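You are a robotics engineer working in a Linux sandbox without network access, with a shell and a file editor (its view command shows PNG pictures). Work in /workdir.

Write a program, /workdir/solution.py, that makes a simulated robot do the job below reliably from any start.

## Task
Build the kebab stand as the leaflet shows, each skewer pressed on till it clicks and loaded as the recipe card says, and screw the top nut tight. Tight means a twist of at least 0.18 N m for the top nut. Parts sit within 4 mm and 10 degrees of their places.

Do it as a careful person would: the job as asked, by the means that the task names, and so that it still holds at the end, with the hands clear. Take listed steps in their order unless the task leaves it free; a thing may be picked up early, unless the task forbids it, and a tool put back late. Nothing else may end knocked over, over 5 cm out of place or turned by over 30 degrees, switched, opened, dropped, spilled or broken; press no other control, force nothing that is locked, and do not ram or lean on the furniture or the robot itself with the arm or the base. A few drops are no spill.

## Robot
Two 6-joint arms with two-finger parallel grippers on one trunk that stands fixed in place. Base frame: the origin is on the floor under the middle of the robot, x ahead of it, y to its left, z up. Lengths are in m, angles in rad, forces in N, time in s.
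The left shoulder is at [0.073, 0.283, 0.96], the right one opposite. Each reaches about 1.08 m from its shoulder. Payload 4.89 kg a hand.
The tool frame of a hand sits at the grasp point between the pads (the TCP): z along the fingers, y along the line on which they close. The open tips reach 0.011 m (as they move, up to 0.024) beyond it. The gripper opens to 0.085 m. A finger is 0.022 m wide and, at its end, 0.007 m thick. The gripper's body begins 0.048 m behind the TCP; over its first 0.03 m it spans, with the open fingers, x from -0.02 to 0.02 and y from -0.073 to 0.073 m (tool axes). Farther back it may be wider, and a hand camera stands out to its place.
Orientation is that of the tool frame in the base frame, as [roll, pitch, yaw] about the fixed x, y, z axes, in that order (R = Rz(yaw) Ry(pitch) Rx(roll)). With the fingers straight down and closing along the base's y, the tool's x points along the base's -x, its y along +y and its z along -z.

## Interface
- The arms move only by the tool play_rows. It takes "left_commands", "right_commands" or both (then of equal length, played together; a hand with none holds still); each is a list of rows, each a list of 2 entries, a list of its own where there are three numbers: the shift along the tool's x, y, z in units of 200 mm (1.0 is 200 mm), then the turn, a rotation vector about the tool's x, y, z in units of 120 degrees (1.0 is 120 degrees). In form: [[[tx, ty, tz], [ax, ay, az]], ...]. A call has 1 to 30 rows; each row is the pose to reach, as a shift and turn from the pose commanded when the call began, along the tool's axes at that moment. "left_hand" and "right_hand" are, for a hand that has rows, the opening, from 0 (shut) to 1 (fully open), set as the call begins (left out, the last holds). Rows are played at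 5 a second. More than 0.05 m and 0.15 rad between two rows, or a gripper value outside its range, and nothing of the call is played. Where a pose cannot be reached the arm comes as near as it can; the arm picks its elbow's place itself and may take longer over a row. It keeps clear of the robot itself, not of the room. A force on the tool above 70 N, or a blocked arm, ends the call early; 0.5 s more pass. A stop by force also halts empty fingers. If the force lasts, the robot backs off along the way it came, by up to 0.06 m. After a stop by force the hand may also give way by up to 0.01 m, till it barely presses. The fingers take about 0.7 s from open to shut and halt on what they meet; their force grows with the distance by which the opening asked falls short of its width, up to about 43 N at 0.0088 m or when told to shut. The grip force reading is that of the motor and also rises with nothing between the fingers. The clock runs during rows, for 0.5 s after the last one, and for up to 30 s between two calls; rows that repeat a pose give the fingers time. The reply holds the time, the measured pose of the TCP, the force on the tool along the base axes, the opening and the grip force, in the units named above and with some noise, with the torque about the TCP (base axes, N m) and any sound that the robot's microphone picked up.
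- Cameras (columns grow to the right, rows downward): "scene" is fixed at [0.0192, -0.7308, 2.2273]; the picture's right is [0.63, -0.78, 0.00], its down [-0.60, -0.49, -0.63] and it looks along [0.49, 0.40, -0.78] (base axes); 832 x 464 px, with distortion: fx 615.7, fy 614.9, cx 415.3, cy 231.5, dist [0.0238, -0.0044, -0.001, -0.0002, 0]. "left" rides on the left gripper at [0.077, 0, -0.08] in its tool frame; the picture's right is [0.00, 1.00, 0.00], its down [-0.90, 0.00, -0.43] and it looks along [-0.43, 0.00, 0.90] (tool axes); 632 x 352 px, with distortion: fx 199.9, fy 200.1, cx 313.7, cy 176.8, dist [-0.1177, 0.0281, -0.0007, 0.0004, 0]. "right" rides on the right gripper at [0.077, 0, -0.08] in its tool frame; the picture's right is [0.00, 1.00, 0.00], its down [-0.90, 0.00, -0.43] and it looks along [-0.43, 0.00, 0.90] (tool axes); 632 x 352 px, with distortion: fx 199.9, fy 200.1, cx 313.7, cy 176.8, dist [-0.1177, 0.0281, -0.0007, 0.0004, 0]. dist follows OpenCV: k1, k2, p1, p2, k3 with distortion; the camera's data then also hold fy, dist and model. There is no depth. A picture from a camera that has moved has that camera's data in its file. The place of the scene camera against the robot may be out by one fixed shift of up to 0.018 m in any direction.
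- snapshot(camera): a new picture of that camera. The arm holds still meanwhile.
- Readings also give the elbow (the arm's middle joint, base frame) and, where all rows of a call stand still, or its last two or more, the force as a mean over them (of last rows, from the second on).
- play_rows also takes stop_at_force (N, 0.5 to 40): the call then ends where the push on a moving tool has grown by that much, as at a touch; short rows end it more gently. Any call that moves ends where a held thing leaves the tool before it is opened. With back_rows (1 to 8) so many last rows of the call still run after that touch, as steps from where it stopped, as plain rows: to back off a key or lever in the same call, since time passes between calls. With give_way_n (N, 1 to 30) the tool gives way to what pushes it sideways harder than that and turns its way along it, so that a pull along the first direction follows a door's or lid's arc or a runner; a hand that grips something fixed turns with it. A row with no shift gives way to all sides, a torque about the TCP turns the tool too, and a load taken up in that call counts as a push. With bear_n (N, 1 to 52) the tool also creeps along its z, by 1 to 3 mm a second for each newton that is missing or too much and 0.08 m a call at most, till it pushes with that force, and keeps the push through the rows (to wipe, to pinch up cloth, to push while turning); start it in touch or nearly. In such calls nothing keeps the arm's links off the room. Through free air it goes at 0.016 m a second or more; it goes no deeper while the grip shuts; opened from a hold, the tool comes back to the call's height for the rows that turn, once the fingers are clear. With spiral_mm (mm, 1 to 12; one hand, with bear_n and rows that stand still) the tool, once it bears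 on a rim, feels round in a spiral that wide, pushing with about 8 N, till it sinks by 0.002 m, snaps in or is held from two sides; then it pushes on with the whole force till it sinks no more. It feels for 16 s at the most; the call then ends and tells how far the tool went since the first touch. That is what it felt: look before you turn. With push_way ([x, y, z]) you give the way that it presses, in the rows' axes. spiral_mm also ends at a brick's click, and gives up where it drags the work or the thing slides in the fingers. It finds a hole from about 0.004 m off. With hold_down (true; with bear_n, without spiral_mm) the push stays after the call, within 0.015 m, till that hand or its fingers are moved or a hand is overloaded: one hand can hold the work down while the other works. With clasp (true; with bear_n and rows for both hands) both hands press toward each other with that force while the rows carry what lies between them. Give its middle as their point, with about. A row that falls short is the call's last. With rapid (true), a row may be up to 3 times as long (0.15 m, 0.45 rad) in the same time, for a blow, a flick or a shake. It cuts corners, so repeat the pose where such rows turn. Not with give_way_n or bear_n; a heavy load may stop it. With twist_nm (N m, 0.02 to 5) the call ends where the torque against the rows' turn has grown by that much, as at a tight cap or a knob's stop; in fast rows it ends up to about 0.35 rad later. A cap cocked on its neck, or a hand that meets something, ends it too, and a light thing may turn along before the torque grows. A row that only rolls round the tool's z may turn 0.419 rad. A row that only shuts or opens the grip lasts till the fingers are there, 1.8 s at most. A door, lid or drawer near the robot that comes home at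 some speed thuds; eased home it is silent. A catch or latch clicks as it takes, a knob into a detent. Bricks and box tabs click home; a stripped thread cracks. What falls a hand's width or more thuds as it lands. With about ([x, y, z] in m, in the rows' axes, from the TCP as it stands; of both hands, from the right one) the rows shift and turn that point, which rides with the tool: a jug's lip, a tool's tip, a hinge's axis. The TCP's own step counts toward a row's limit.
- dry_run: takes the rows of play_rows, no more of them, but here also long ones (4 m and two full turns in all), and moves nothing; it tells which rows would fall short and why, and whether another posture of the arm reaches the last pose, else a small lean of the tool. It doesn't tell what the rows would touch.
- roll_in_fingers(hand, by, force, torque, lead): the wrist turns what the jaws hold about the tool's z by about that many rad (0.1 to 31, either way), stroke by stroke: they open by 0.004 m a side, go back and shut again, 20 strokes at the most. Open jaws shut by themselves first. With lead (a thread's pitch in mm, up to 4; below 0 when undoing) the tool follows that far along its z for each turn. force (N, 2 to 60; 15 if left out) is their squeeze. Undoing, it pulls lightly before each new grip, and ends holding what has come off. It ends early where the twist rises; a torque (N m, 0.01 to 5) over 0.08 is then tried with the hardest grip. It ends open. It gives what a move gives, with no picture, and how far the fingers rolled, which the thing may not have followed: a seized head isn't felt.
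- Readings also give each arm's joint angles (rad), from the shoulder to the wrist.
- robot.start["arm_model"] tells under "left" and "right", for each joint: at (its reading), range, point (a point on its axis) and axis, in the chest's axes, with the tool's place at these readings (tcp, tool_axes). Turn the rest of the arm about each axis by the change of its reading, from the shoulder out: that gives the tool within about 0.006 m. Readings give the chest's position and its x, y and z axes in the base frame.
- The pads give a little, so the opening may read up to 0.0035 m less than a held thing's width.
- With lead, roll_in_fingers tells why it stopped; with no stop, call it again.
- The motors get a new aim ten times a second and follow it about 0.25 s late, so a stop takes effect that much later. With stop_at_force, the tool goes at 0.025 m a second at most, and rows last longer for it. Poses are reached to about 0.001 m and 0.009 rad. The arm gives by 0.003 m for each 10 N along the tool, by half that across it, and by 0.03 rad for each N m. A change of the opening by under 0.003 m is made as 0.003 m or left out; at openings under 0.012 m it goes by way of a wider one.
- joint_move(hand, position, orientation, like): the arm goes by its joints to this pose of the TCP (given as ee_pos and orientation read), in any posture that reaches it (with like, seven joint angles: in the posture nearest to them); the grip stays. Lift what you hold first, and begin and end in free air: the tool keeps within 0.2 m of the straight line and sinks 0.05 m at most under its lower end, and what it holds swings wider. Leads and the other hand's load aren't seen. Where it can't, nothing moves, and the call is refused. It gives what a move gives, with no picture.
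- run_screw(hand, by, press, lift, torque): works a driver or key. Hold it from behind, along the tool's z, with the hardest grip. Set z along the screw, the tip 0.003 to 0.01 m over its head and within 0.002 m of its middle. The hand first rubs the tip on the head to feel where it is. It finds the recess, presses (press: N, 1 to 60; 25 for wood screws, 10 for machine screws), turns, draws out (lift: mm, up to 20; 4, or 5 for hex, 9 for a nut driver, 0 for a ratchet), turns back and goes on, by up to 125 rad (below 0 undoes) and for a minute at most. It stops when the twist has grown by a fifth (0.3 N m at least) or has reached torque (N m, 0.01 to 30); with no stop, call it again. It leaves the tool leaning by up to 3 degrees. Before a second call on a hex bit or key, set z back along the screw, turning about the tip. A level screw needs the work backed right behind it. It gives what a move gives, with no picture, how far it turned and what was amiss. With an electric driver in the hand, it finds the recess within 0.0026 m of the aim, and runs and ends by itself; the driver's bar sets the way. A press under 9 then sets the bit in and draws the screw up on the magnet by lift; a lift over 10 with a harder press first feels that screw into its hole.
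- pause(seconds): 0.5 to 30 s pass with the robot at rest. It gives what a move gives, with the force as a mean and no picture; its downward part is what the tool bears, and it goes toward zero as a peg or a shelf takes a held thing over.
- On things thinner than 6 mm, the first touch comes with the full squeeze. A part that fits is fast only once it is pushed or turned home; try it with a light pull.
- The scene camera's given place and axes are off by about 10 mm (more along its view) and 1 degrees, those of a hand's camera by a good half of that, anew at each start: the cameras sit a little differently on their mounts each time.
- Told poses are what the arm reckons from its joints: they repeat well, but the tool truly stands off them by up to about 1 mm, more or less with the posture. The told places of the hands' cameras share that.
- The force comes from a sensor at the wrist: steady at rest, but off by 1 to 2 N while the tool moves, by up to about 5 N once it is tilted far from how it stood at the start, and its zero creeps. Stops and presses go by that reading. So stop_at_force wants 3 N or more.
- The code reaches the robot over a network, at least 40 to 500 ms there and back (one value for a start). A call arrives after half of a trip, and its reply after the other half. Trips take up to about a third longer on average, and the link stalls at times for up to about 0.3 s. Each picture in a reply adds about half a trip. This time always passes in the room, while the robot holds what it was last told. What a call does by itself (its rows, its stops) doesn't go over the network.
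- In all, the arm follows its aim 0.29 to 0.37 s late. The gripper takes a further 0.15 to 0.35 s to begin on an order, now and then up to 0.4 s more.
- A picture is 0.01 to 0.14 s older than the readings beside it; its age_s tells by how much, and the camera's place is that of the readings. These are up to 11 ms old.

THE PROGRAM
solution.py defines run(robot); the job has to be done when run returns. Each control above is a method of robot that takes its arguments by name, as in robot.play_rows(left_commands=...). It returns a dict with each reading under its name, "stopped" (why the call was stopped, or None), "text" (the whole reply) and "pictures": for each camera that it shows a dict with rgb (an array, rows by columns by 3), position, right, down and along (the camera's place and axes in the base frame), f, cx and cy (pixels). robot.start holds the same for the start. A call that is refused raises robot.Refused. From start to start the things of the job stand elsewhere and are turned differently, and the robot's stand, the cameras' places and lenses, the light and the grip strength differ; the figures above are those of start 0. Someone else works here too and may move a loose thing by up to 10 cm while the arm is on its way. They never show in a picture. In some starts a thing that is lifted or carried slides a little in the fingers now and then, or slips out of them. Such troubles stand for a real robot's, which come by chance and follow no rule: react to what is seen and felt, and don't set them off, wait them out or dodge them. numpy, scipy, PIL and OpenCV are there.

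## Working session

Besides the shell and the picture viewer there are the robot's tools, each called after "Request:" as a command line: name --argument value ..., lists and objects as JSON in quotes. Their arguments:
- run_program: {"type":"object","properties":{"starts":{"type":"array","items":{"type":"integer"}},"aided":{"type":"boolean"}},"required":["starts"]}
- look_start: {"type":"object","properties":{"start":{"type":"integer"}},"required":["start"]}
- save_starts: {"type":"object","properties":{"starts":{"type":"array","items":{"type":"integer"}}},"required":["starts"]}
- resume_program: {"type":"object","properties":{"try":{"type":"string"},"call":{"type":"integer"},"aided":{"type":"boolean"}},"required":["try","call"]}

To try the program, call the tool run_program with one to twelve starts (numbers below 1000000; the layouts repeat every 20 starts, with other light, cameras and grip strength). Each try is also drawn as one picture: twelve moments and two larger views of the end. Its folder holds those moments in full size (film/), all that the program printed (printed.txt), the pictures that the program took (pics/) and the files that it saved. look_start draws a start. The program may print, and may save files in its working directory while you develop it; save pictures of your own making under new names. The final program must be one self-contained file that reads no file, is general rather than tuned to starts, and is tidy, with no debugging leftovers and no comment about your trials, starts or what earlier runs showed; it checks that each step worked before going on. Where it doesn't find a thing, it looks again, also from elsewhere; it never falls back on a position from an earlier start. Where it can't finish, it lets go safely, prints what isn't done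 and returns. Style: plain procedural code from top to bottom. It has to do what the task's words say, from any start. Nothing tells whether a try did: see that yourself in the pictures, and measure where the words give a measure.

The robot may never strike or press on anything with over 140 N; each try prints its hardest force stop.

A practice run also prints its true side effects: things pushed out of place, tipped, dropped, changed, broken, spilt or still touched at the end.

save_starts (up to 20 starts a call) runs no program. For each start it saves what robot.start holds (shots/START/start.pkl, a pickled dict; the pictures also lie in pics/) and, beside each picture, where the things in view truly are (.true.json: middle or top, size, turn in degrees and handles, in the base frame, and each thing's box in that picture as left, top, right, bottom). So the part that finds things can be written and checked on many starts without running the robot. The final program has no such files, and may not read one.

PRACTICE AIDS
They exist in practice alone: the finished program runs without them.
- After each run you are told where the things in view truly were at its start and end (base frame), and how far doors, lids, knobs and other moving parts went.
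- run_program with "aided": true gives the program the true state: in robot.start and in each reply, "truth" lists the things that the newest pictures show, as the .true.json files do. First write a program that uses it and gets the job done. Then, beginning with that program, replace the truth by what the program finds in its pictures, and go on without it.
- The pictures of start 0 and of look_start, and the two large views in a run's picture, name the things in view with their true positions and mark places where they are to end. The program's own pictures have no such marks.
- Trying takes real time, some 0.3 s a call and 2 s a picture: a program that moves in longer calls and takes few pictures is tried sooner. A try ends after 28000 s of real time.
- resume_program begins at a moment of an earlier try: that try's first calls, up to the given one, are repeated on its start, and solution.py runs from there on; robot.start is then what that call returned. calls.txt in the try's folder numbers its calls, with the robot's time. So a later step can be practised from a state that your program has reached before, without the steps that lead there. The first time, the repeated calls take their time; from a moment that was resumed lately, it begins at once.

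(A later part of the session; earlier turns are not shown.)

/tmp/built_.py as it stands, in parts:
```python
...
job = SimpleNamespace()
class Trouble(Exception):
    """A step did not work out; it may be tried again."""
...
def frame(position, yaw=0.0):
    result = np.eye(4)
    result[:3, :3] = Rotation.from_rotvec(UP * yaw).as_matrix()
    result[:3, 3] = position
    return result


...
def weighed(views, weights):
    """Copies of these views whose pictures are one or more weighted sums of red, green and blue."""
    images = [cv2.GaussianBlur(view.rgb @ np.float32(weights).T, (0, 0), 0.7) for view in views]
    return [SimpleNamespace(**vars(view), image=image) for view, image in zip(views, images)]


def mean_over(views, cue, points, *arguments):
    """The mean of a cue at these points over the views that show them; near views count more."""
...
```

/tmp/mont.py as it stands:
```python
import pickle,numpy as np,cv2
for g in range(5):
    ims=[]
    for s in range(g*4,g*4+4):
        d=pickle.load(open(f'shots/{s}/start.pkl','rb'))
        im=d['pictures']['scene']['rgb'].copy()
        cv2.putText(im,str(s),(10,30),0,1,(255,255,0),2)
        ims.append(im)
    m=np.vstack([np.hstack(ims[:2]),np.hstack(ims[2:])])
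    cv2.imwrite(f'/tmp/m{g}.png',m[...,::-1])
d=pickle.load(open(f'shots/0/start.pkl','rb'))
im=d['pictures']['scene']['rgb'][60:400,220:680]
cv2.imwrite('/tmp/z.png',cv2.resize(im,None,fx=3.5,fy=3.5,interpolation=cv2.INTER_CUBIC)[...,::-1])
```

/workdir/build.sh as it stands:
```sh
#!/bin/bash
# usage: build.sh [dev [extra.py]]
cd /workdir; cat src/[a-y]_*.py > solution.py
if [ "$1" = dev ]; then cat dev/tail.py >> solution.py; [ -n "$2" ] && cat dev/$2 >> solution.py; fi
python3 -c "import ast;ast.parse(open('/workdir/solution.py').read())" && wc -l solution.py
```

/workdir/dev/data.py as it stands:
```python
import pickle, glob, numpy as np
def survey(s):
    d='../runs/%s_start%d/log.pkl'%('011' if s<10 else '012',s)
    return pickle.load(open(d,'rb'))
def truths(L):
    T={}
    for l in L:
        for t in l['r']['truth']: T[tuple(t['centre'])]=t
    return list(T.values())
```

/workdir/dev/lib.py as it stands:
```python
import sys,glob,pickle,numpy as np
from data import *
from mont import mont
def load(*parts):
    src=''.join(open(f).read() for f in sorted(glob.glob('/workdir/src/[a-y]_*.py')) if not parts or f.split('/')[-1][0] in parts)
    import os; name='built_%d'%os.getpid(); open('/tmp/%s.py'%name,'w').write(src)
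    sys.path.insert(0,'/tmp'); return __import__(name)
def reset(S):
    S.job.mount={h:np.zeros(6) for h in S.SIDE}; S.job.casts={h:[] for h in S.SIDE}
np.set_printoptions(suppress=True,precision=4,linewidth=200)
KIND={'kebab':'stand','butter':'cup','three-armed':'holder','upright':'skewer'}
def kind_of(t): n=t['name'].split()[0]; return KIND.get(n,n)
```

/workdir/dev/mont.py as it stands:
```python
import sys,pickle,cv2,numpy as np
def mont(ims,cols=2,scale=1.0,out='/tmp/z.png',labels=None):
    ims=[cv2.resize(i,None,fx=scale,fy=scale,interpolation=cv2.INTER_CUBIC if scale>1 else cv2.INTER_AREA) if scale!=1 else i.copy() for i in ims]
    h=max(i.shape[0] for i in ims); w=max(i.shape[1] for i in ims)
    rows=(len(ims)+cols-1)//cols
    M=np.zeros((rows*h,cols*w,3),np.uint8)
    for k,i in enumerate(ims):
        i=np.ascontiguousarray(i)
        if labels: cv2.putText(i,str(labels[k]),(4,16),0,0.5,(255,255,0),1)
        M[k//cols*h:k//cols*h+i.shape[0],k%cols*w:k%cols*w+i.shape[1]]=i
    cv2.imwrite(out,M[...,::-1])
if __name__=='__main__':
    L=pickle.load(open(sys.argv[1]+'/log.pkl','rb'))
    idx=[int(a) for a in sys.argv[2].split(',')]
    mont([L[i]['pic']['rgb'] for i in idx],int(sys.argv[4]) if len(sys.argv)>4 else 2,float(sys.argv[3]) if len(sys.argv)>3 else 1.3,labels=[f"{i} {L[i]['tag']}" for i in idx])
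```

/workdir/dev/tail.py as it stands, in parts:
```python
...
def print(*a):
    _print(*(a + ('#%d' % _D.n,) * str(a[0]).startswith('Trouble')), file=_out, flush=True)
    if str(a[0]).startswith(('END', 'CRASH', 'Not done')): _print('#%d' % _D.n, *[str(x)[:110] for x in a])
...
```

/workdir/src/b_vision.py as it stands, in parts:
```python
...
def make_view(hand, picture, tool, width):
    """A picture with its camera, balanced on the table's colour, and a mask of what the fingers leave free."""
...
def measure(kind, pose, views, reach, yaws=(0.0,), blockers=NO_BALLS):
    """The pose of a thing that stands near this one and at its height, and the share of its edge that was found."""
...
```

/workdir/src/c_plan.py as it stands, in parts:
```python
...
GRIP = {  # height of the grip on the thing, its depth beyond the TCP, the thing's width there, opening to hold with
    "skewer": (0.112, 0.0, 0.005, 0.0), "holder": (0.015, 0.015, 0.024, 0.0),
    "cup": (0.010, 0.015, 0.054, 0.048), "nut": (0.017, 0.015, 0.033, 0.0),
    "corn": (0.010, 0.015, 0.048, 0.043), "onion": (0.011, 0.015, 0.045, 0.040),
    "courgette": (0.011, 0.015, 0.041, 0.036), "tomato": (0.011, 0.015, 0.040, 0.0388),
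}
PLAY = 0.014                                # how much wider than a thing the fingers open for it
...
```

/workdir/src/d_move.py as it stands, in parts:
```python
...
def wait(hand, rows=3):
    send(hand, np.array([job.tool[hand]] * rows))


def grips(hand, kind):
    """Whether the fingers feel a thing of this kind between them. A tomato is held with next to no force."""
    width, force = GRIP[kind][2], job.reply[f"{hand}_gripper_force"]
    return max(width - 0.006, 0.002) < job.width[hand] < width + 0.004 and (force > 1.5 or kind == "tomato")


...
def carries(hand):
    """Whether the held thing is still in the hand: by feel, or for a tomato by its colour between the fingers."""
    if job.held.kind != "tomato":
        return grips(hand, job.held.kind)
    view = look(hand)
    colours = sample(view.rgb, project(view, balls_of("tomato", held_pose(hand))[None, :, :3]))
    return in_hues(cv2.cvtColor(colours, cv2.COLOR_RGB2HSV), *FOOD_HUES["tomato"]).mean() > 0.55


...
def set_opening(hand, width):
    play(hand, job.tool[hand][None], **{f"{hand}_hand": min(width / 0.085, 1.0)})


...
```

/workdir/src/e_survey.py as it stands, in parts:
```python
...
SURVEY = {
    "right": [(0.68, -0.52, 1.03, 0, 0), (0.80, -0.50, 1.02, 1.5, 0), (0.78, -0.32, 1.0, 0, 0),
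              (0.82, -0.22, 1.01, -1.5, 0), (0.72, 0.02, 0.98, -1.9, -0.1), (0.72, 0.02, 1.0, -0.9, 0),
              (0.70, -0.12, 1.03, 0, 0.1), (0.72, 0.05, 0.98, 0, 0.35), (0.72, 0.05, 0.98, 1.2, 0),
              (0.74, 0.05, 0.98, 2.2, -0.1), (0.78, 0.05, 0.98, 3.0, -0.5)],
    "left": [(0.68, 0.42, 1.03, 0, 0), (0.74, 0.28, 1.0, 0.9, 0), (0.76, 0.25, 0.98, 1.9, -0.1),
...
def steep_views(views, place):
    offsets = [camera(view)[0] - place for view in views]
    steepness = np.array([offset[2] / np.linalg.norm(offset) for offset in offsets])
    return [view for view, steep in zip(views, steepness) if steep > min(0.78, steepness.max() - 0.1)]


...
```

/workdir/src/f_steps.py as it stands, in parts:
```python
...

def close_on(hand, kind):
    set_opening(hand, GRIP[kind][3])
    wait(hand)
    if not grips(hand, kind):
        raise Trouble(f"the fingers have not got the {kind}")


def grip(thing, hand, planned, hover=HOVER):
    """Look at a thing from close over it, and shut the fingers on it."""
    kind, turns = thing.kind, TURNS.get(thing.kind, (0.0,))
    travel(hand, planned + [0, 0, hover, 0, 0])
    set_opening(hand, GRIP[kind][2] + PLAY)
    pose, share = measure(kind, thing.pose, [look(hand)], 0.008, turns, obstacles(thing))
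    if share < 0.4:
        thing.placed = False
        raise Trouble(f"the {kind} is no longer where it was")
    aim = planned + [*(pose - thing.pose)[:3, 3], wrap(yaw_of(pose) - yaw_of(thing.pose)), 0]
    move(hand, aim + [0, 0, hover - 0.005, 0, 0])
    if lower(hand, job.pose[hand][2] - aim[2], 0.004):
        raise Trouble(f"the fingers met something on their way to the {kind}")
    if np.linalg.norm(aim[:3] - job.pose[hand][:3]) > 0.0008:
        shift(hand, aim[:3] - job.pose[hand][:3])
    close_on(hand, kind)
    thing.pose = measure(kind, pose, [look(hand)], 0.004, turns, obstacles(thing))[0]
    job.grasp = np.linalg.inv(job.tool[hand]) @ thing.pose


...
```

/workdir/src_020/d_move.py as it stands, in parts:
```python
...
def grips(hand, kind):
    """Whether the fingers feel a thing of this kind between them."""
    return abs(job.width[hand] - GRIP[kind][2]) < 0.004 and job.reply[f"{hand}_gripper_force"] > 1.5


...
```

```bash
cd /workdir && grep -B8 "^Trouble: the tomato slipped" runs/052_start6/log.txt | cut -c1-130 | head -30; echo; grep -h "hand=0.456" -A2 runs/052_start6/log.txt runs/052_start1022/log.txt | cut -c1-130 | grep -v "^--" | awk '/hand=/{printf "%s %s %s %s | ", $1, $3, $(NF-1), $NF} /measure/{print $4,$5,$6,$7,$8,$9,$10,$11,$12,$13,$14,$15,$16,$17,$18}'; grep "TAKE tomato" runs/052_start1022/log.txt runs/052_start6/log.txt -h | cut -d' ' -f1,5-
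```

```text
#330 real 679 TAKE tomato [0.687 0.369 0.74 ] left tilt 0 yaw 20 -> 20 stand rel 0.844 cost 1.2
  #334 t724 l hand=0.635 [0.6868 0.3688 0.8203] F [-0.2, 0.2, 1.0] Tz 0.01 w 0.0543 0.1  
  #335 measure tomato q0.99 moved [-0.   0.5  0. ] 0.0 err [-0.2  0.3  0. ] tilt 0
  #337 t729 l stop=4 [0.6868 0.3689 0.7662] F [0.1, -0.3, 0.6] Tz 0.02 w 0.0543 0.1  
  #338 t730 l hand=0.456 [0.6868 0.369  0.7663] F [0.1, -0.3, 1.1] Tz 0.02 w 0.0392 0.0  
  #339 t732 l  [0.6868 0.369  0.7663] F [0.2, -0.3, 0.7] Tz 0.03 w 0.0392 0.1  
  #340 measure tomato q0.93 moved [0.1 0.3 0. ] 0.0 err [-0.1  0.6  0. ] tilt 0
  #342 held tomato in carries: err [-0.3  0.7 55.5] tilt 0
Trouble: the tomato slipped out of the left hand. #342
--
#382 real 772 TAKE tomato [0.687 0.369 0.74 ] left tilt 0 yaw 20 -> 20 stand rel 0.844 cost 1.2
  #386 t846 l hand=0.635 [0.6857 0.3687 0.82  ] F [0.0, 0.3, 0.9] Tz 0.02 w 0.0543 0.0  
  #387 measure tomato q0.93 moved [-0.3  0.5  0. ] 0.0 err [-0.4  0.4  0. ] tilt 0
  #389 t851 l stop=4 [0.6869 0.3696 0.7661] F [0.1, -0.1, 1.2] Tz 0.01 w 0.0543 0.2  
  #390 t852 l hand=0.456 [0.6869 0.3696 0.7661] F [-0.3, -0.4, 1.4] Tz 0.01 w 0.0392 0.0  
  #391 t854 l  [0.6869 0.3696 0.7661] F [0.3, -0.4, 1.4] Tz 0.0 w 0.0392 0.1  
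  #392 measure tomato q0.91 moved [0.3 0.4 0. ] 0.0 err [ 0.9 -0.2  0. ] tilt 0
  #394 held tomato in carries: err [ 0.7 -0.2 55.1] tilt 0
Trouble: the tomato slipped out of the left hand. #394
--
#436 real 869 TAKE tomato [0.687 0.369 0.74 ] left tilt 0 yaw 20 -> 20 stand rel 0.844 cost 1.2
  #440 t973 l hand=0.635 [0.6861 0.3692 0.8212] F [-0.7, 0.4, 0.3] Tz 0.02 w 0.0543 0.1  
  #441 measure tomato q0.99 moved [-0.   0.5  0. ] 0.0 err [ 0.7 -0.4  0. ] tilt 0
  #443 t978 l stop=4 [0.687  0.3696 0.7658] F [0.0, -0.2, 0.7] Tz 0.05 w 0.0543 0.0  
  #444 t980 l hand=0.456 [0.687  0.3696 0.7658] F [0.1, -0.3, 0.4] Tz 0.04 w 0.0392 0.1  
  #445 t981 l  [0.687  0.3696 0.7658] F [-0.2, -0.2, 0.9] Tz 0.05 w 0.0392 0.1  
  #446 measure tomato q0.92 moved [0.1 0.3 0. ] 0.0 err [ 0.8 -0.1  0. ] tilt 0
  #448 held tomato in carries: err [ 0.7  0.1 55.3] tilt 0
Trouble: the tomato slipped out of the left hand. #448
--

#291 r 0.0395 0.7 | q0.91 moved [-0.4 0.7 0. ] 0.0 err [-0.1 0.9 0. ] tilt 0 
#338 l 0.0392 0.0 | q0.93 moved [0.1 0.3 0. ] 0.0 err [-0.1 0.6 0. ] tilt 0 
#390 l 0.0392 0.0 | q0.91 moved [0.3 0.4 0. ] 0.0 err [ 0.9 -0.2 0. ] tilt 0
#444 l 0.0392 0.1 | q0.92 moved [0.1 0.3 0. ] 0.0 err [ 0.8 -0.1 0. ] tilt 0
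#498 l 0.0392 0.0 | q0.86 moved [-0.1 0.9 0. ] 0.0 err [ 0.4 -0.2 0. ] tilt 0
#550 l 0.0392 0.1 | q0.87 moved [-0.2 0.2 0. ] 0.0 err [ 0.1 -0.1 0. ] tilt 0
#605 l 0.0392 0.1 | q0.84 moved [0.3 0.5 0. ] 0.0 err [0.4 0. 0. ] tilt 0 
#659 l 0.0392 0.1 | q0.89 moved [0.2 0.1 0. ] 0.0 err [0.3 0.2 0. ] tilt 0 
#711 l 0.0392 0.1 | q0.92 moved [-0.2 0.9 0. ] 0.0 err [-0.1 0.8 0. ] tilt 0 
#375 l 0.0398 0.5 | q0.97 moved [-1.1 -0. 0. ] 0.0 err [-1.2 -0.2 0. ] tilt 0 
#419 r 0.0394 0.4 | q0.81 moved [-0.7 0.3 0. ] 0.0 err [0.4 1.3 0. ] tilt 0 
#466 r 0.0394 0.0 | q0.82 moved [0. 0.2 0. ] 0.0 err [-0.4 0.4 0. ] tilt 0 
#520 r 0.0394 0.0 | q0.86 moved [-0.3 0.2 0. ] 0.0 err [0.3 0.5 0. ] tilt 0 
#574 r 0.0394 0.0 | q0.82 moved [-0.3 -0.3 0. ] 0.0 err [-0.1 0.3 0. ] tilt 0 
#626 r 0.0394 0.0 | q0.82 moved [ 0.3 -0. 0. ] 0.0 err [0.2 0.4 0. ] tilt 0
#680 r 0.0394 0.0 | q0.84 moved [ 0.2 -0.3 0. ] 0.0 err [-0.3 0.3 0. ] tilt 0
#734 r 0.0394 0.0 | q0.80 moved [ 0.2 -0. 0. ] 0.0 err [0. 0.3 0. ] tilt 0
#786 r 0.0394 0.0 | q0.80 moved [-0.5 0. 0. ] 0.0 err [-0.2 0.3 0. ] tilt 0 
#840 r 0.0398 0.5 | q0.91 moved [-0.6 -0.1 0. ] 0.0 err [-0.1 0.3 0. ] tilt 0 
#367 tomato [0.896 0.284 0.748] left tilt -10 yaw 100 -> 100 stand rel 0.843 cost 2.1
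#412 tomato [ 0.995 -0.167  0.74 ] right tilt 15 yaw 40 -> 20 stand rel 0.844 cost 2.5
#457 tomato [ 0.991 -0.106  0.74 ] right tilt -32 yaw -110 -> 110 stand rel 0.838 cost 1.9
#512 tomato [ 0.991 -0.106  0.74 ] right tilt -32 yaw -110 -> 110 stand rel 0.838 cost 2.0
#566 tomato [ 0.99  -0.106  0.74 ] right tilt -32 yaw -110 -> 110 stand rel 0.838 cost 2.0
#618 tomato [ 0.99  -0.105  0.74 ] right tilt -32 yaw -110 -> 110 stand rel 0.838 cost 2.0
#672 tomato [ 0.99  -0.105  0.74 ] right tilt -32 yaw -110 -> 110 stand rel 0.838 cost 2.0
#726 tomato [ 0.991 -0.106  0.74 ] right tilt -32 yaw -110 -> 110 stand rel 0.838 cost 2.0
#778 tomato [ 0.991 -0.106  0.74 ] right tilt -32 yaw -110 -> 110 stand rel 0.838 cost 2.0
#832 tomato [ 0.991 -0.106  0.74 ] right tilt -25 yaw -120 -> 100 stand rel 0.838 cost 2.0
#238 tomato [0.731 0.429 0.74 ] left tilt 0 yaw 70 -> 70 stand rel 0.821 cost 1.4
#284 tomato [ 0.594 -0.023  0.74 ] right tilt 0 yaw 70 -> 70 stand rel 0.821 cost 1.5
#330 tomato [0.687 0.369 0.74 ] left tilt 0 yaw 20 -> 20 stand rel 0.844 cost 1.2
#382 tomato [0.687 0.369 0.74 ] left tilt 0 yaw 20 -> 20 stand rel 0.844 cost 1.2
#436 tomato [0.687 0.369 0.74 ] left tilt 0 yaw 20 -> 20 stand rel 0.844 cost 1.2
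#490 tomato [0.687 0.369 0.74 ] left tilt 0 yaw 20 -> 20 stand rel 0.844 cost 1.2
#542 tomato [0.686 0.37  0.74 ] left tilt 0 yaw 20 -> 20 stand rel 0.844 cost 1.2
#596 tomato [0.687 0.37  0.74 ] left tilt 0 yaw 20 -> 20 stand rel 0.844 cost 1.2
#651 tomato [0.686 0.371 0.74 ] left tilt 0 yaw 20 -> 20 stand rel 0.844 cost 1.2
#703 tomato [0.686 0.371 0.74 ] left tilt 0 yaw 20 -> 20 stand rel 0.844 cost 1.2
```

```bash
cd /workdir && cat > /tmp/f.py <<'E'
import re,glob,numpy as np
for f in sorted(glob.glob('runs/052_*/log.txt')+glob.glob('runs/040_*/log.txt')):
    L=open(f).read().split('\n'); F=[]
    for a,b in zip(L,L[1:]):
        m=re.search(r'stop=4 .* w ([\d.]+) ([\d.]+)',b)
        if m and 'measure' in a and 'stand' not in a and float(m.group(2))<1.5: F.append(float(m.group(2)))
    print('%.2f/%.1f'%(np.mean(F),max(F)),end=' ')
print()
import collections
H=collections.defaultdict(list)
for f in sorted(glob.glob('runs/051_*/log.txt')):
    for l in open(f):
        if l.startswith('TRIAL') and '!' not in l:
            F=[float(x) for x in re.findall(r'(?:/|F)([\d.]+)',l)]
            H[l.split()[3],'dz -30' in l].append(F)
for k,v in sorted(H.items()):
    m=np.array([np.mean(x) for x in v]); print(k,len(v),np.percentile(m,[0,5,25,50,75,95,100]).round(2),'sd',np.sqrt(np.mean([np.var(x,ddof=1) for x in v])).round(2), 'first/second', np.mean([x[0] for x in v]).round(2), np.mean([x[1] for x in v]).round(2))
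E
python3 /tmp/f.py; grep TRIAL runs/051_start1022/log.txt | awk '{print $2,$3,$4,$5,$6,$7}' | sed -n '36,50p' | tr '\n' ';'
```

```text
0.06/0.2 0.06/0.2 0.06/0.2 0.07/0.2 0.06/0.2 0.05/0.2 0.05/0.2 0.06/0.2 0.06/0.2 0.03/0.1 0.05/0.2 0.04/0.1 0.04/0.2 0.07/0.2 0.05/0.1 0.05/0.2 0.05/0.1 0.06/0.2 0.07/0.2 0.08/0.2 0.04/0.2 0.07/0.2 0.06/0.2 0.08/0.2 
('38.2', False) 46 [0.35 0.55 0.91 1.27 1.65 3.86 4.65] sd 0.34 first/second 1.46 1.45
('38.5', False) 166 [0.   0.31 0.7  0.94 1.22 1.63 3.8 ] sd 0.31 first/second 0.99 1.01
('38.8', False) 128 [0.2  0.27 0.5  0.72 0.93 1.3  1.67] sd 0.29 first/second 0.77 0.77
('38.8', True) 4 [0.1  0.11 0.12 0.15 0.18 0.19 0.2 ] sd 0.06 first/second 0.2 0.15
('39.1', False) 51 [0.1  0.22 0.4  0.5  0.65 1.2  1.27] sd 0.27 first/second 0.58 0.54
('39.1', True) 18 [0.   0.   0.03 0.03 0.06 0.14 0.17] sd 0.07 first/second 0.04 0.07
1 l 38.5 39.4/0.2 39.4/0.3 ;1 l 38.5 38.6/0.9 38.6/0.5 ;1 l 38.2 38.6/0.5 38.6/1.1 ;1 l 38.2 38.2/1.5 38.2/1.4 ;1 l 38.2 38.6/1.4 38.6/1.6 ;1 l 38.2 38.2/0.0! 38.2/0.0 ;2 r 39.1 39.8/0.2 39.8/0.2 F0.1;2 r 39.1 39.8/0.2 39.8/0.2 F0.3;2 r 39.1 39.4/1.1 39.4/1.5 F1.2;2 r 38.8 39.4/0.5 39.4/0.7 F0.3;2 r 38.8 39.8/0.5 39.8/0.8 F0.5;2 r 38.8 38.6/0.9 38.6/1.8 F1.5;2 r 38.8 39.4/1.0 39.4/1.1 F1.1;2 r 38.8 39.4/1.2 39.4/0.5 F0.1;2 r 38.8 39.8/0.7 39.8/0.6 F0.3;
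```

```bash
cd /workdir && for s in 1005 1015 1041; do grep -B7 "^Trouble: the fingers have not" runs/052_start$s/log.txt | cut -c1-165; done
```

```text
#45 real 135 CLEAR_BEHIND_STAND 
#45 real 136 TAKE onion [ 0.983 -0.03   0.74 ] right tilt -25 yaw -150 -> -130 [0.78 0.18] rel 0.748 cost 1.3
  #50 t130 r hand=0.694 [ 0.9778 -0.0327  0.8233] F [-0.3, 0.0, 0.5] Tz 0.0 w 0.0593 0.1  
  #51 measure onion q0.84 moved [-0.9 -0.5  0. ] 0.0 err [-0.3 -0.3  0.5] tilt 0
  #53 t135 r stop=4 [ 0.9764 -0.0342  0.7675] F [-0.3, -0.3, 0.7] Tz 0.02 w 0.0593 0.0  
  #55 t137 r hand=0.471 [ 0.9764 -0.0329  0.7686] F [-0.1, -0.1, 0.4] Tz 0.01 w 0.0403 0.0  
  #56 t139 r  [ 0.9764 -0.0329  0.7686] F [0.0, -0.4, 0.6] Tz 0.02 w 0.0403 0.0  
Trouble: the fingers have not got the onion. #56
--
#181 real 376 FIT_SKEWER (1,)
#181 real 377 TAKE skewer [ 0.721 -0.278  0.745] right tilt 10 yaw 60 -> 30 stand rel 0.750 cost 1.0
  #185 t438 r hand=0.224 [ 0.7215 -0.2783  0.9125] F [-0.7, 0.0, -0.5] Tz 0.0 w 0.0187 0.1  
  #186 measure skewer q0.66 moved [6.3 0.8 0. ] 0.0 err [ 13.3 -44.3  -0. ] tilt 0
  #188 t443 r stop=4 [ 0.7273 -0.2777  0.8571] F [-0.2, -0.1, -0.2] Tz 0.01 w 0.0187 0.0  
  #189 t444 r hand=0.0 [ 0.7273 -0.2777  0.8572] F [-0.5, -0.1, -0.3] Tz 0.01 w 0.0 34.0  
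  #190 t446 r  [ 0.7273 -0.2777  0.8572] F [-0.4, -0.1, -0.1] Tz 0.02 w 0.0 33.7  
Trouble: the fingers have not got the skewer. #190
#235 real 567 FIT_FOOD ('corn', 0, 1)
#235 real 569 TAKE corn [ 0.704 -0.079  0.74 ] right tilt 15 yaw 10 -> 10 stand rel 0.832 cost 1.7
  #238 t582 r hand=0.729 [ 0.7007 -0.0791  0.8212] F [-0.1, -2.0, 1.2] Tz 0.06 w 0.0621 0.1  
  #239 measure corn q1.00 moved [0.3 0.5 0. ] 0.0 err [-0.3 -0.1  0. ] tilt 0
  #241 t588 r stop=4 [ 0.7007 -0.0796  0.7659] F [-0.1, -1.8, 1.3] Tz 0.06 w 0.0621 0.0  
  #243 t590 r hand=0.506 [ 0.7005 -0.078   0.7671] F [-0.2, -1.6, 1.5] Tz 0.04 w 0.0429 0.1  
  #244 t592 r  [ 0.7004 -0.078   0.767 ] F [-0.3, -1.8, 1.5] Tz 0.04 w 0.0429 0.2  
Trouble: the fingers have not got the corn. #244
#162 real 332 FIT_FOOD ('onion', 1, 1)
#162 real 333 TAKE onion [0.699 0.182 0.748] right tilt 0 yaw -40 -> -40 stand rel 0.821 cost 1.0
  #165 t359 r hand=0.694 [0.6978 0.1818 0.8288] F [-0.6, 0.1, -0.2] Tz 0.0 w 0.0589 0.0  
  #166 measure onion q0.87 moved [-0.1  0.2  0. ] 0.0 err [-0.1  0.3  0.5] tilt 0
  #168 t364 r stop=4 [0.6986 0.1826 0.7739] F [-0.7, 0.0, 0.3] Tz -0.01 w 0.0589 0.1  
  #169 t366 r hand=0.471 [0.6986 0.1826 0.7738] F [-0.5, 0.0, 0.1] Tz -0.02 w 0.0399 0.0  
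  #170 t367 r  [0.6986 0.1826 0.7738] F [-0.5, -0.1, 0.1] Tz -0.01 w 0.0399 0.1  
Trouble: the fingers have not got the onion. #170
```

```bash
cd /workdir && python3 - <<'E'
p='src/d_move.py'; s=open(p).read()
s=s.replace(''' between them. A tomato is held with next to no force."""''',''' between them."""''').replace('''and (force > 1.5 or kind == "tomato")''','and force > 1.5')
s=s.replace('''"""Whether the held thing is still in the hand: by feel, or for a tomato by its colour between the fingers."""''','''"""Whether the held thing is still in the hand. A tomato is held too lightly to feel that, so it is looked for."""''')
open(p,'w').write(s)
p='src/f_steps.py'; s=open(p).read()
old=s[s.index('def close_on('):s.index('def grip(')]
new='''def close_softly(hand, kind):
    """Shut the fingers again and again, a hair more each time, till they just feel a thing. Tells whether they do."""
    for opening in GRIP[kind][3] - 0.0003 * np.arange(4):
        set_opening(hand, opening)
        forces = []
        for _ in range(5):
            wait(hand, 1)
            forces.append(job.reply[f"{hand}_gripper_force"])
        if np.mean(forces) > 0.3:
            return True
        set_opening(hand, GRIP[kind][2] + PLAY)
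    return False


def close_firmly(hand, kind):
    set_opening(hand, GRIP[kind][3])
    wait(hand)
    return grips(hand, kind)


def close_on(hand, kind):
    if not (close_softly(hand, kind) if kind == "tomato" else close_firmly(hand, kind)):
        raise Trouble(f"the fingers have not got the {kind}")


'''
s=s.replace(old,new); open(p,'w').write(s)
p='src/c_plan.py'; s=open(p).read()
s=s.replace('0.040, 0.0388)','0.040, 0.039)'); open(p,'w').write(s)
E
./build.sh dev; awk '/^#1[2-3][0-9] real.*TAKE/,/Trouble/' runs/052_start1005/log.txt | cut -c1-150; grep -E "^ODD|FIND|RIGHTING|^Trouble|TAKE" runs/052_start1005/log.txt | cut -c1-150 | head -40
```

```text
1941 solution.py
#127 real 287 TAKE skewer [ 0.713 -0.284  0.745] right tilt 10 yaw 40 -> 30 stand rel 0.750 cost 0.9
  #131 t316 r hand=0.224 [ 0.7129 -0.2834  0.9119] F [-0.3, 0.2, -0.3] Tz -0.01 w 0.0187 0.0  
  #132 measure skewer q0.95 moved [-0.1  0.1  0. ] 0.0 err [ -1.6 -49.6  -0. ] tilt 0
  #134 t321 r stop=4 [ 0.7137 -0.2839  0.8568] F [0.2, 0.1, -0.2] Tz 0.02 w 0.0187 0.1  
  #135 t322 r hand=0.0 [ 0.7138 -0.284   0.8569] F [0.3, 0.0, -0.1] Tz 0.02 w 0.0047 39.2  
  #136 t324 r  [ 0.7138 -0.2839  0.8569] F [0.5, -0.2, 0.0] Tz 0.03 w 0.0047 38.7  
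  #137 measure skewer q0.95 moved [-0.4  0.4  0. ] 0.0 err [ -2.  -50.2  -0. ] tilt 0
  #139 held skewer in take: err [ -1.6 -50.1  40.4] tilt 0
  #140 t327 r stop=3 [ 0.7132 -0.2838  0.8939] F [0.1, -0.1, 0.3] Tz 0.0 w 0.0047 39.5 STOP  the force on the tool changed by as m 
  #141 t328 r hand=0.224 [ 0.7132 -0.2838  0.8938] F [0.0, -0.1, -0.1] Tz -0.01 w 0.0187 0.1  
Trouble: the skewer has slid down in the fingers. #141
#42 real 83 TAKE_STOCK 
#45 real 136 TAKE onion [ 0.983 -0.03   0.74 ] right tilt -25 yaw -150 -> -130 [0.78 0.18] rel 0.748 cost 1.3
Trouble: the fingers have not got the onion. #56
#99 real 215 TAKE_STOCK 
#99 real 231 TAKE skewer [ 0.712 -0.334  0.745] right tilt 0 yaw 100 -> 100 stand rel 0.750 cost 0.2
#127 real 287 TAKE skewer [ 0.713 -0.284  0.745] right tilt 10 yaw 40 -> 30 stand rel 0.750 cost 0.9
Trouble: the skewer has slid down in the fingers. #141
#181 real 359 TAKE_STOCK 
#181 real 377 TAKE skewer [ 0.721 -0.278  0.745] right tilt 10 yaw 60 -> 30 stand rel 0.750 cost 1.0
Trouble: the fingers have not got the skewer. #190
#232 real 454 TAKE_STOCK 
  #232 FIND skewer views 18 score 0.35 mid [ 0.78  -0.273  0.754] lean 101 az 7 err [ 65.8 -39.8 -57.1] tilt 0 49s
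  #248 FIND skewer views 24 score 0.50 mid [ 0.78  -0.273  0.754] lean 102 az 7 err [ 1.8  0.3 -0.1] tilt 102 33s
  #248 RIGHTING right [ 0.778 -0.273  0.772] yaw 7 tilt -15 -> yaw 0 tilt -3 at [ 0.854 -0.52 ] seat 0.751 cost 11.2 0s
  #275 FIND skewer views 6 score 0.82 mid [ 0.919 -0.521  0.748] lean 95 az 0 err [ 205.1 -286.6  -63.2] tilt 0 9s
  #275 RIGHTING right [ 0.893 -0.521  0.769] yaw 0 tilt 0 -> yaw 0 tilt 5 at [ 0.854 -0.52 ] seat 0.751 cost 12.3 0s
  #304 FIND skewer views 6 score 0.80 mid [ 0.921 -0.52   0.748] lean 95 az 0 err [ 207.1 -285.8  -63. ] tilt 0 8s
  #304 RIGHTING right [ 0.895 -0.52   0.769] yaw 0 tilt 0 -> yaw 0 tilt 5 at [ 0.854 -0.52 ] seat 0.751 cost 12.3 0s
  #333 FIND skewer views 6 score 0.81 mid [ 0.921 -0.519  0.748] lean 95 az 0 err [ 207.3 -284.7  -63. ] tilt 0 8s
  #333 RIGHTING right [ 0.895 -0.519  0.769] yaw 0 tilt 0 -> yaw 0 tilt 5 at [ 0.854 -0.52 ] seat 0.751 cost 12.3 0s
Trouble: the skewer slipped out of the right hand. #341
ODD #348 skewer [0.936, -0.519, 0.747] tilt 95 yaw -89.0 [0.729, 0.765] 
#383 real 857 TAKE_STOCK 
  #383 FIND skewer views 18 score 0.38 mid [ 0.934 -0.518  0.749] lean 97 az 0 err [ 219.7 -284.3  -62.4] tilt 0 35s
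  #399 FIND skewer views 24 score 0.82 mid [ 0.936 -0.519  0.748] lean 95 az 1 err [ 222.3 -284.7  -63.5] tilt 0 16s
  #399 RIGHTING right [ 0.91  -0.519  0.769] yaw 1 tilt 0 -> yaw 0 tilt 5 at [ 0.854 -0.52 ] seat 0.751 cost 12.3 0s
  #425 FIND skewer views 6 score 0.81 mid [ 0.921 -0.52   0.748] lean 94 az 0 err [ 207.  -286.2  -63.4] tilt 0 8s
  #425 RIGHTING right [ 0.895 -0.52   0.768] yaw 0 tilt 0 -> yaw 0 tilt 4 at [ 0.854 -0.52 ] seat 0.751 cost 12.3 0s
  #453 FIND skewer views 6 score 0.80 mid [ 0.921 -0.521  0.748] lean 94 az 1 err [ 207.  -286.7  -62.8] tilt 0 8s
  #453 RIGHTING right [ 0.895 -0.521  0.769] yaw 1 tilt 0 -> yaw 0 tilt 4 at [ 0.854 -0.52 ] seat 0.751 cost 12.3 0s
  #479 FIND skewer views 6 score 0.81 mid [ 0.921 -0.52   0.748] lean 94 az 1 err [ 206.9 -286.1  -63.3] tilt 0 7s
  #479 RIGHTING right [ 0.895 -0.52   0.768] yaw 1 tilt 0 -> yaw 0 tilt 4 at [ 0.854 -0.52 ] seat 0.751 cost 12.3 0s
Trouble: the skewer does not stay upright. #491
#531 real 1226 TAKE_STOCK 
  #531 FIND skewer views 17 score 0.44 mid [ 0.919 -0.52   0.748] lean 96 az -1 err [ 205.4 -285.6  -62.8] tilt 0 29s
  #547 FIND skewer views 23 score 0.80 mid [ 0.921 -0.52   0.748] lean 95 az 0 err [ 206.8 -285.7  -63. ] tilt 0 12s
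  #547 RIGHTING right [ 0.895 -0.52   0.769] yaw 0 tilt 0 -> yaw 0 tilt 5 at [ 0.854 -0.52 ] seat 0.751 cost 12.3 0s
Trouble: the skewer slipped out of the right hand. #555
#597 real 1409 TAKE_STOCK 
  #597 FIND skewer views 18 score 0.40 mid [ 0.933 -0.521  0.748] lean 97 az 0 err [ 218.8 -287.3  -62.7] tilt 0 36s
```

```bash
cd /workdir && cat dev/zoom.py | head -30; ls runs/052_start1005 | grep "^v01[3-9]" | tr '\n' ' '
```

```text
import pickle,numpy as np,glob,sys,cv2
from lib import *
S=load()
def zoom(run,lo,hi,pt,half,count=4,px=300):
    out=[]
    for f in sorted(glob.glob('../runs/%s/v*.pk'%run)):
        n=int(f[-7:-3])
        if not lo<=n<=hi: continue
        d=pickle.load(open(f,'rb')); vars(S.job).update(d['job']); v=S.make_view(d['hand'],d['pic'],d['tool'],d['width'])
        p=S.project(v,np.array(pt,float)[None,None]); o=S.camera(v)[0]-pt; dist=np.linalg.norm(o)
        if not S.sample(v.mask,p)[0,0]: continue
        r=int(200*half/dist)+2; c=p[0,0]; im=cv2.getRectSubPix(d['pic']['rgb'],(2*r,2*r),(float(c[0]),float(c[1])))
        out.append((dist,n,cv2.resize(im,(px,px),interpolation=cv2.INTER_CUBIC)))
    out.sort(key=lambda o:o[0]); return out[:count]
if __name__=='__main__':
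    ims=[]
    for a in sys.argv[1:]:
        run,lo,hi,x,y,z,half=a.split(',')
        ims+=zoom(run,int(lo),int(hi),[float(x),float(y),float(z)],float(half))
    mont([i[2] for i in ims],4,1.0,labels=[i[1] for i in ims])
v0132.pk v0137.pk v0139.pk v0146.pk v0148.pk v0150.pk v0152.pk v0154.pk v0156.pk v0158.pk v0160.pk v0162.pk v0164.pk v0166.pk v0171.pk v0173.pk v0175.pk v0177.pk v0179.pk v0181.pk v0186.pk v0195.pk v0197.pk v0199.pk 
```

```bash
cd /workdir/dev && cat mont.py | tail -8; python3 zoom.py 052_start1005,137,139,0.713,-0.284,0.77,0.06 052_start1005,186,186,0.713,-0.284,0.77,0.06 052_start1005,132,132,0.713,-0.284,0.77,0.06 052_start1005,146,166,0.713,-0.284,0.79,0.09
```

```text
        i=np.ascontiguousarray(i)
        if labels: cv2.putText(i,str(labels[k]),(4,16),0,0.5,(255,255,0),1)
        M[k//cols*h:k//cols*h+i.shape[0],k%cols*w:k%cols*w+i.shape[1]]=i
    cv2.imwrite(out,M[...,::-1])
if __name__=='__main__':
    L=pickle.load(open(sys.argv[1]+'/log.pkl','rb'))
    idx=[int(a) for a in sys.argv[2].split(',')]
    mont([L[i]['pic']['rgb'] for i in idx],int(sys.argv[4]) if len(sys.argv)>4 else 2,float(sys.argv[3]) if len(sys.argv)>3 else 1.3,labels=[f"{i} {L[i]['tag']}" for i in idx])
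```

```bash
cd /workdir/dev && grep -n "def mont" mont.py
```

```text
2:def mont(ims,cols=2,scale=1.0,out='/tmp/z.png',labels=None):
```

View /tmp/m.png

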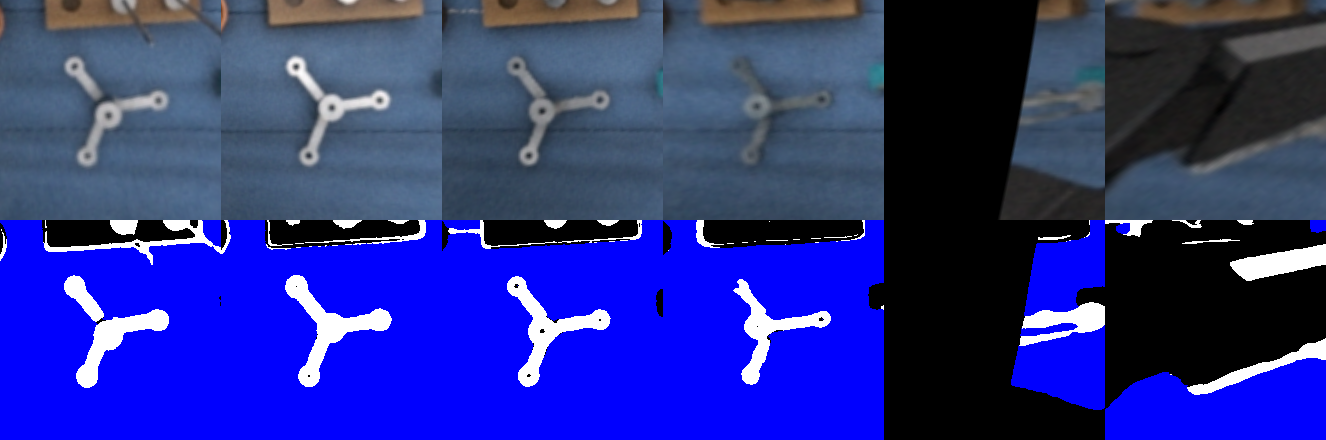

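View /tmp/z.png

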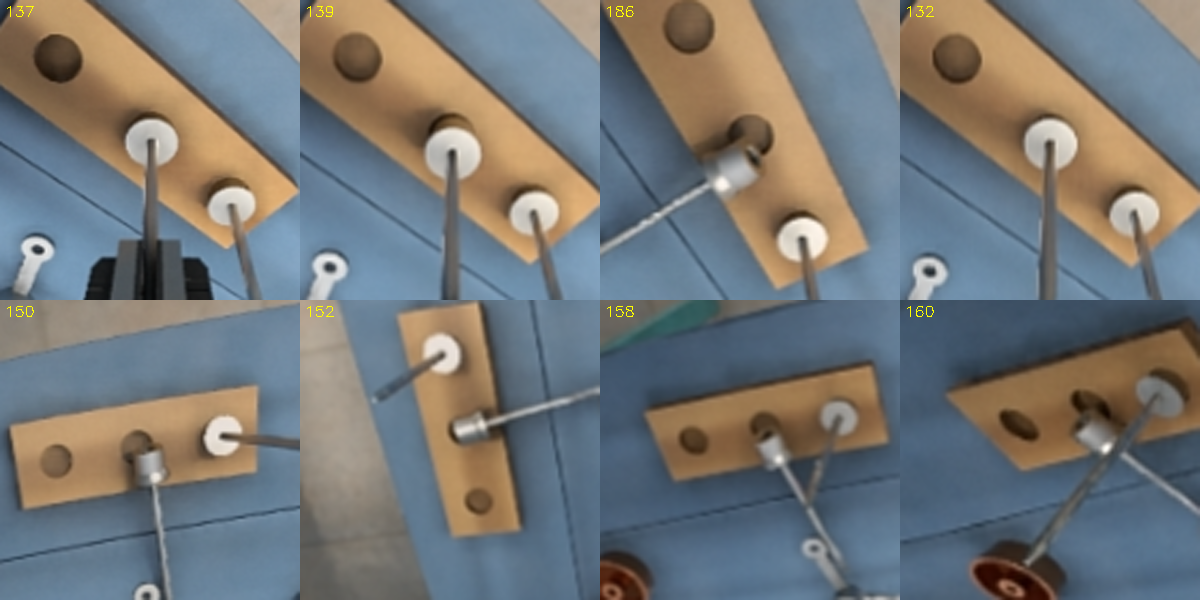

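```bash
cd /workdir/dev && cat > m2.py <<'E'
import sys,glob,pickle,re,numpy as np
from lib import *
S=load(); out=[]
for d in sorted(glob.glob('../runs/052_*')+glob.glob('../runs/040_*')):
    L=open(d+'/log.txt').read(); starts=[int(n) for n in re.findall(r'#(\d+) real \d+ SURVEY',L)]
    for m in re.finditer(r'#(\d+) real \d+ TAKE_STOCK.*?\n    (sta.*?)\n',L,re.S):
        n=int(m.group(1)); sk=[np.array(x.split(),float) for x in re.findall(r'ske\[(.*?)\]',m.group(2))]
        if not sk or n>400: continue
        lo=max(s for s in starts if s<n); ds=[pickle.load(open(f,'rb')) for f in sorted(glob.glob(d+'/v*.pk')) if lo<int(f[-7:-3])<=n+14]
        vars(S.job).update(ds[-1]['job']); views=[S.make_view(v['hand'],v['pic'],v['tool'],v['width']) for v in ds if v['n']<=n]
        W=S.weighed(views,[S.GREY_ON_BLUE,(0.24,0.28,0.28)])
        for p in sk:
            pose=S.frame([*p,S.RACK_FLOOR]); q,share=S.measure('skewer',pose,S.steep_views(views,pose[:3,3]),0.008)
            rod=S.mean_over(W,S.bar_cue,(q[:3,3]+np.outer(np.linspace(0.04,0.12,12),S.UP))[None],[S.UP],0.0005,0.0055).mean()
            out.append((round(float(share),2),round(float(rod),2),d[-13:],n))
print(len(out),sorted(out)[:6]); print(sorted(out,key=lambda o:o[1])[:6])
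E
python3 m2.py
```

```text
95 [(0.61, 0.06, '052_start1005', 181), (0.92, 0.27, '052_start1022', 100), (0.92, 0.32, '052_start1022', 42), (0.93, 0.25, '040_start1047', 101), (0.93, 0.3, '040_start1048', 42), (0.93, 0.37, '052_start1052', 42)]
[(0.61, 0.06, '052_start1005', 181), (0.97, 0.22, '040_start1042', 42), (0.98, 0.23, '040_start1051', 42), (0.96, 0.25, '040_start1041', 42), (0.99, 0.25, '040_start1045', 42), (0.93, 0.25, '040_start1047', 101)]
```

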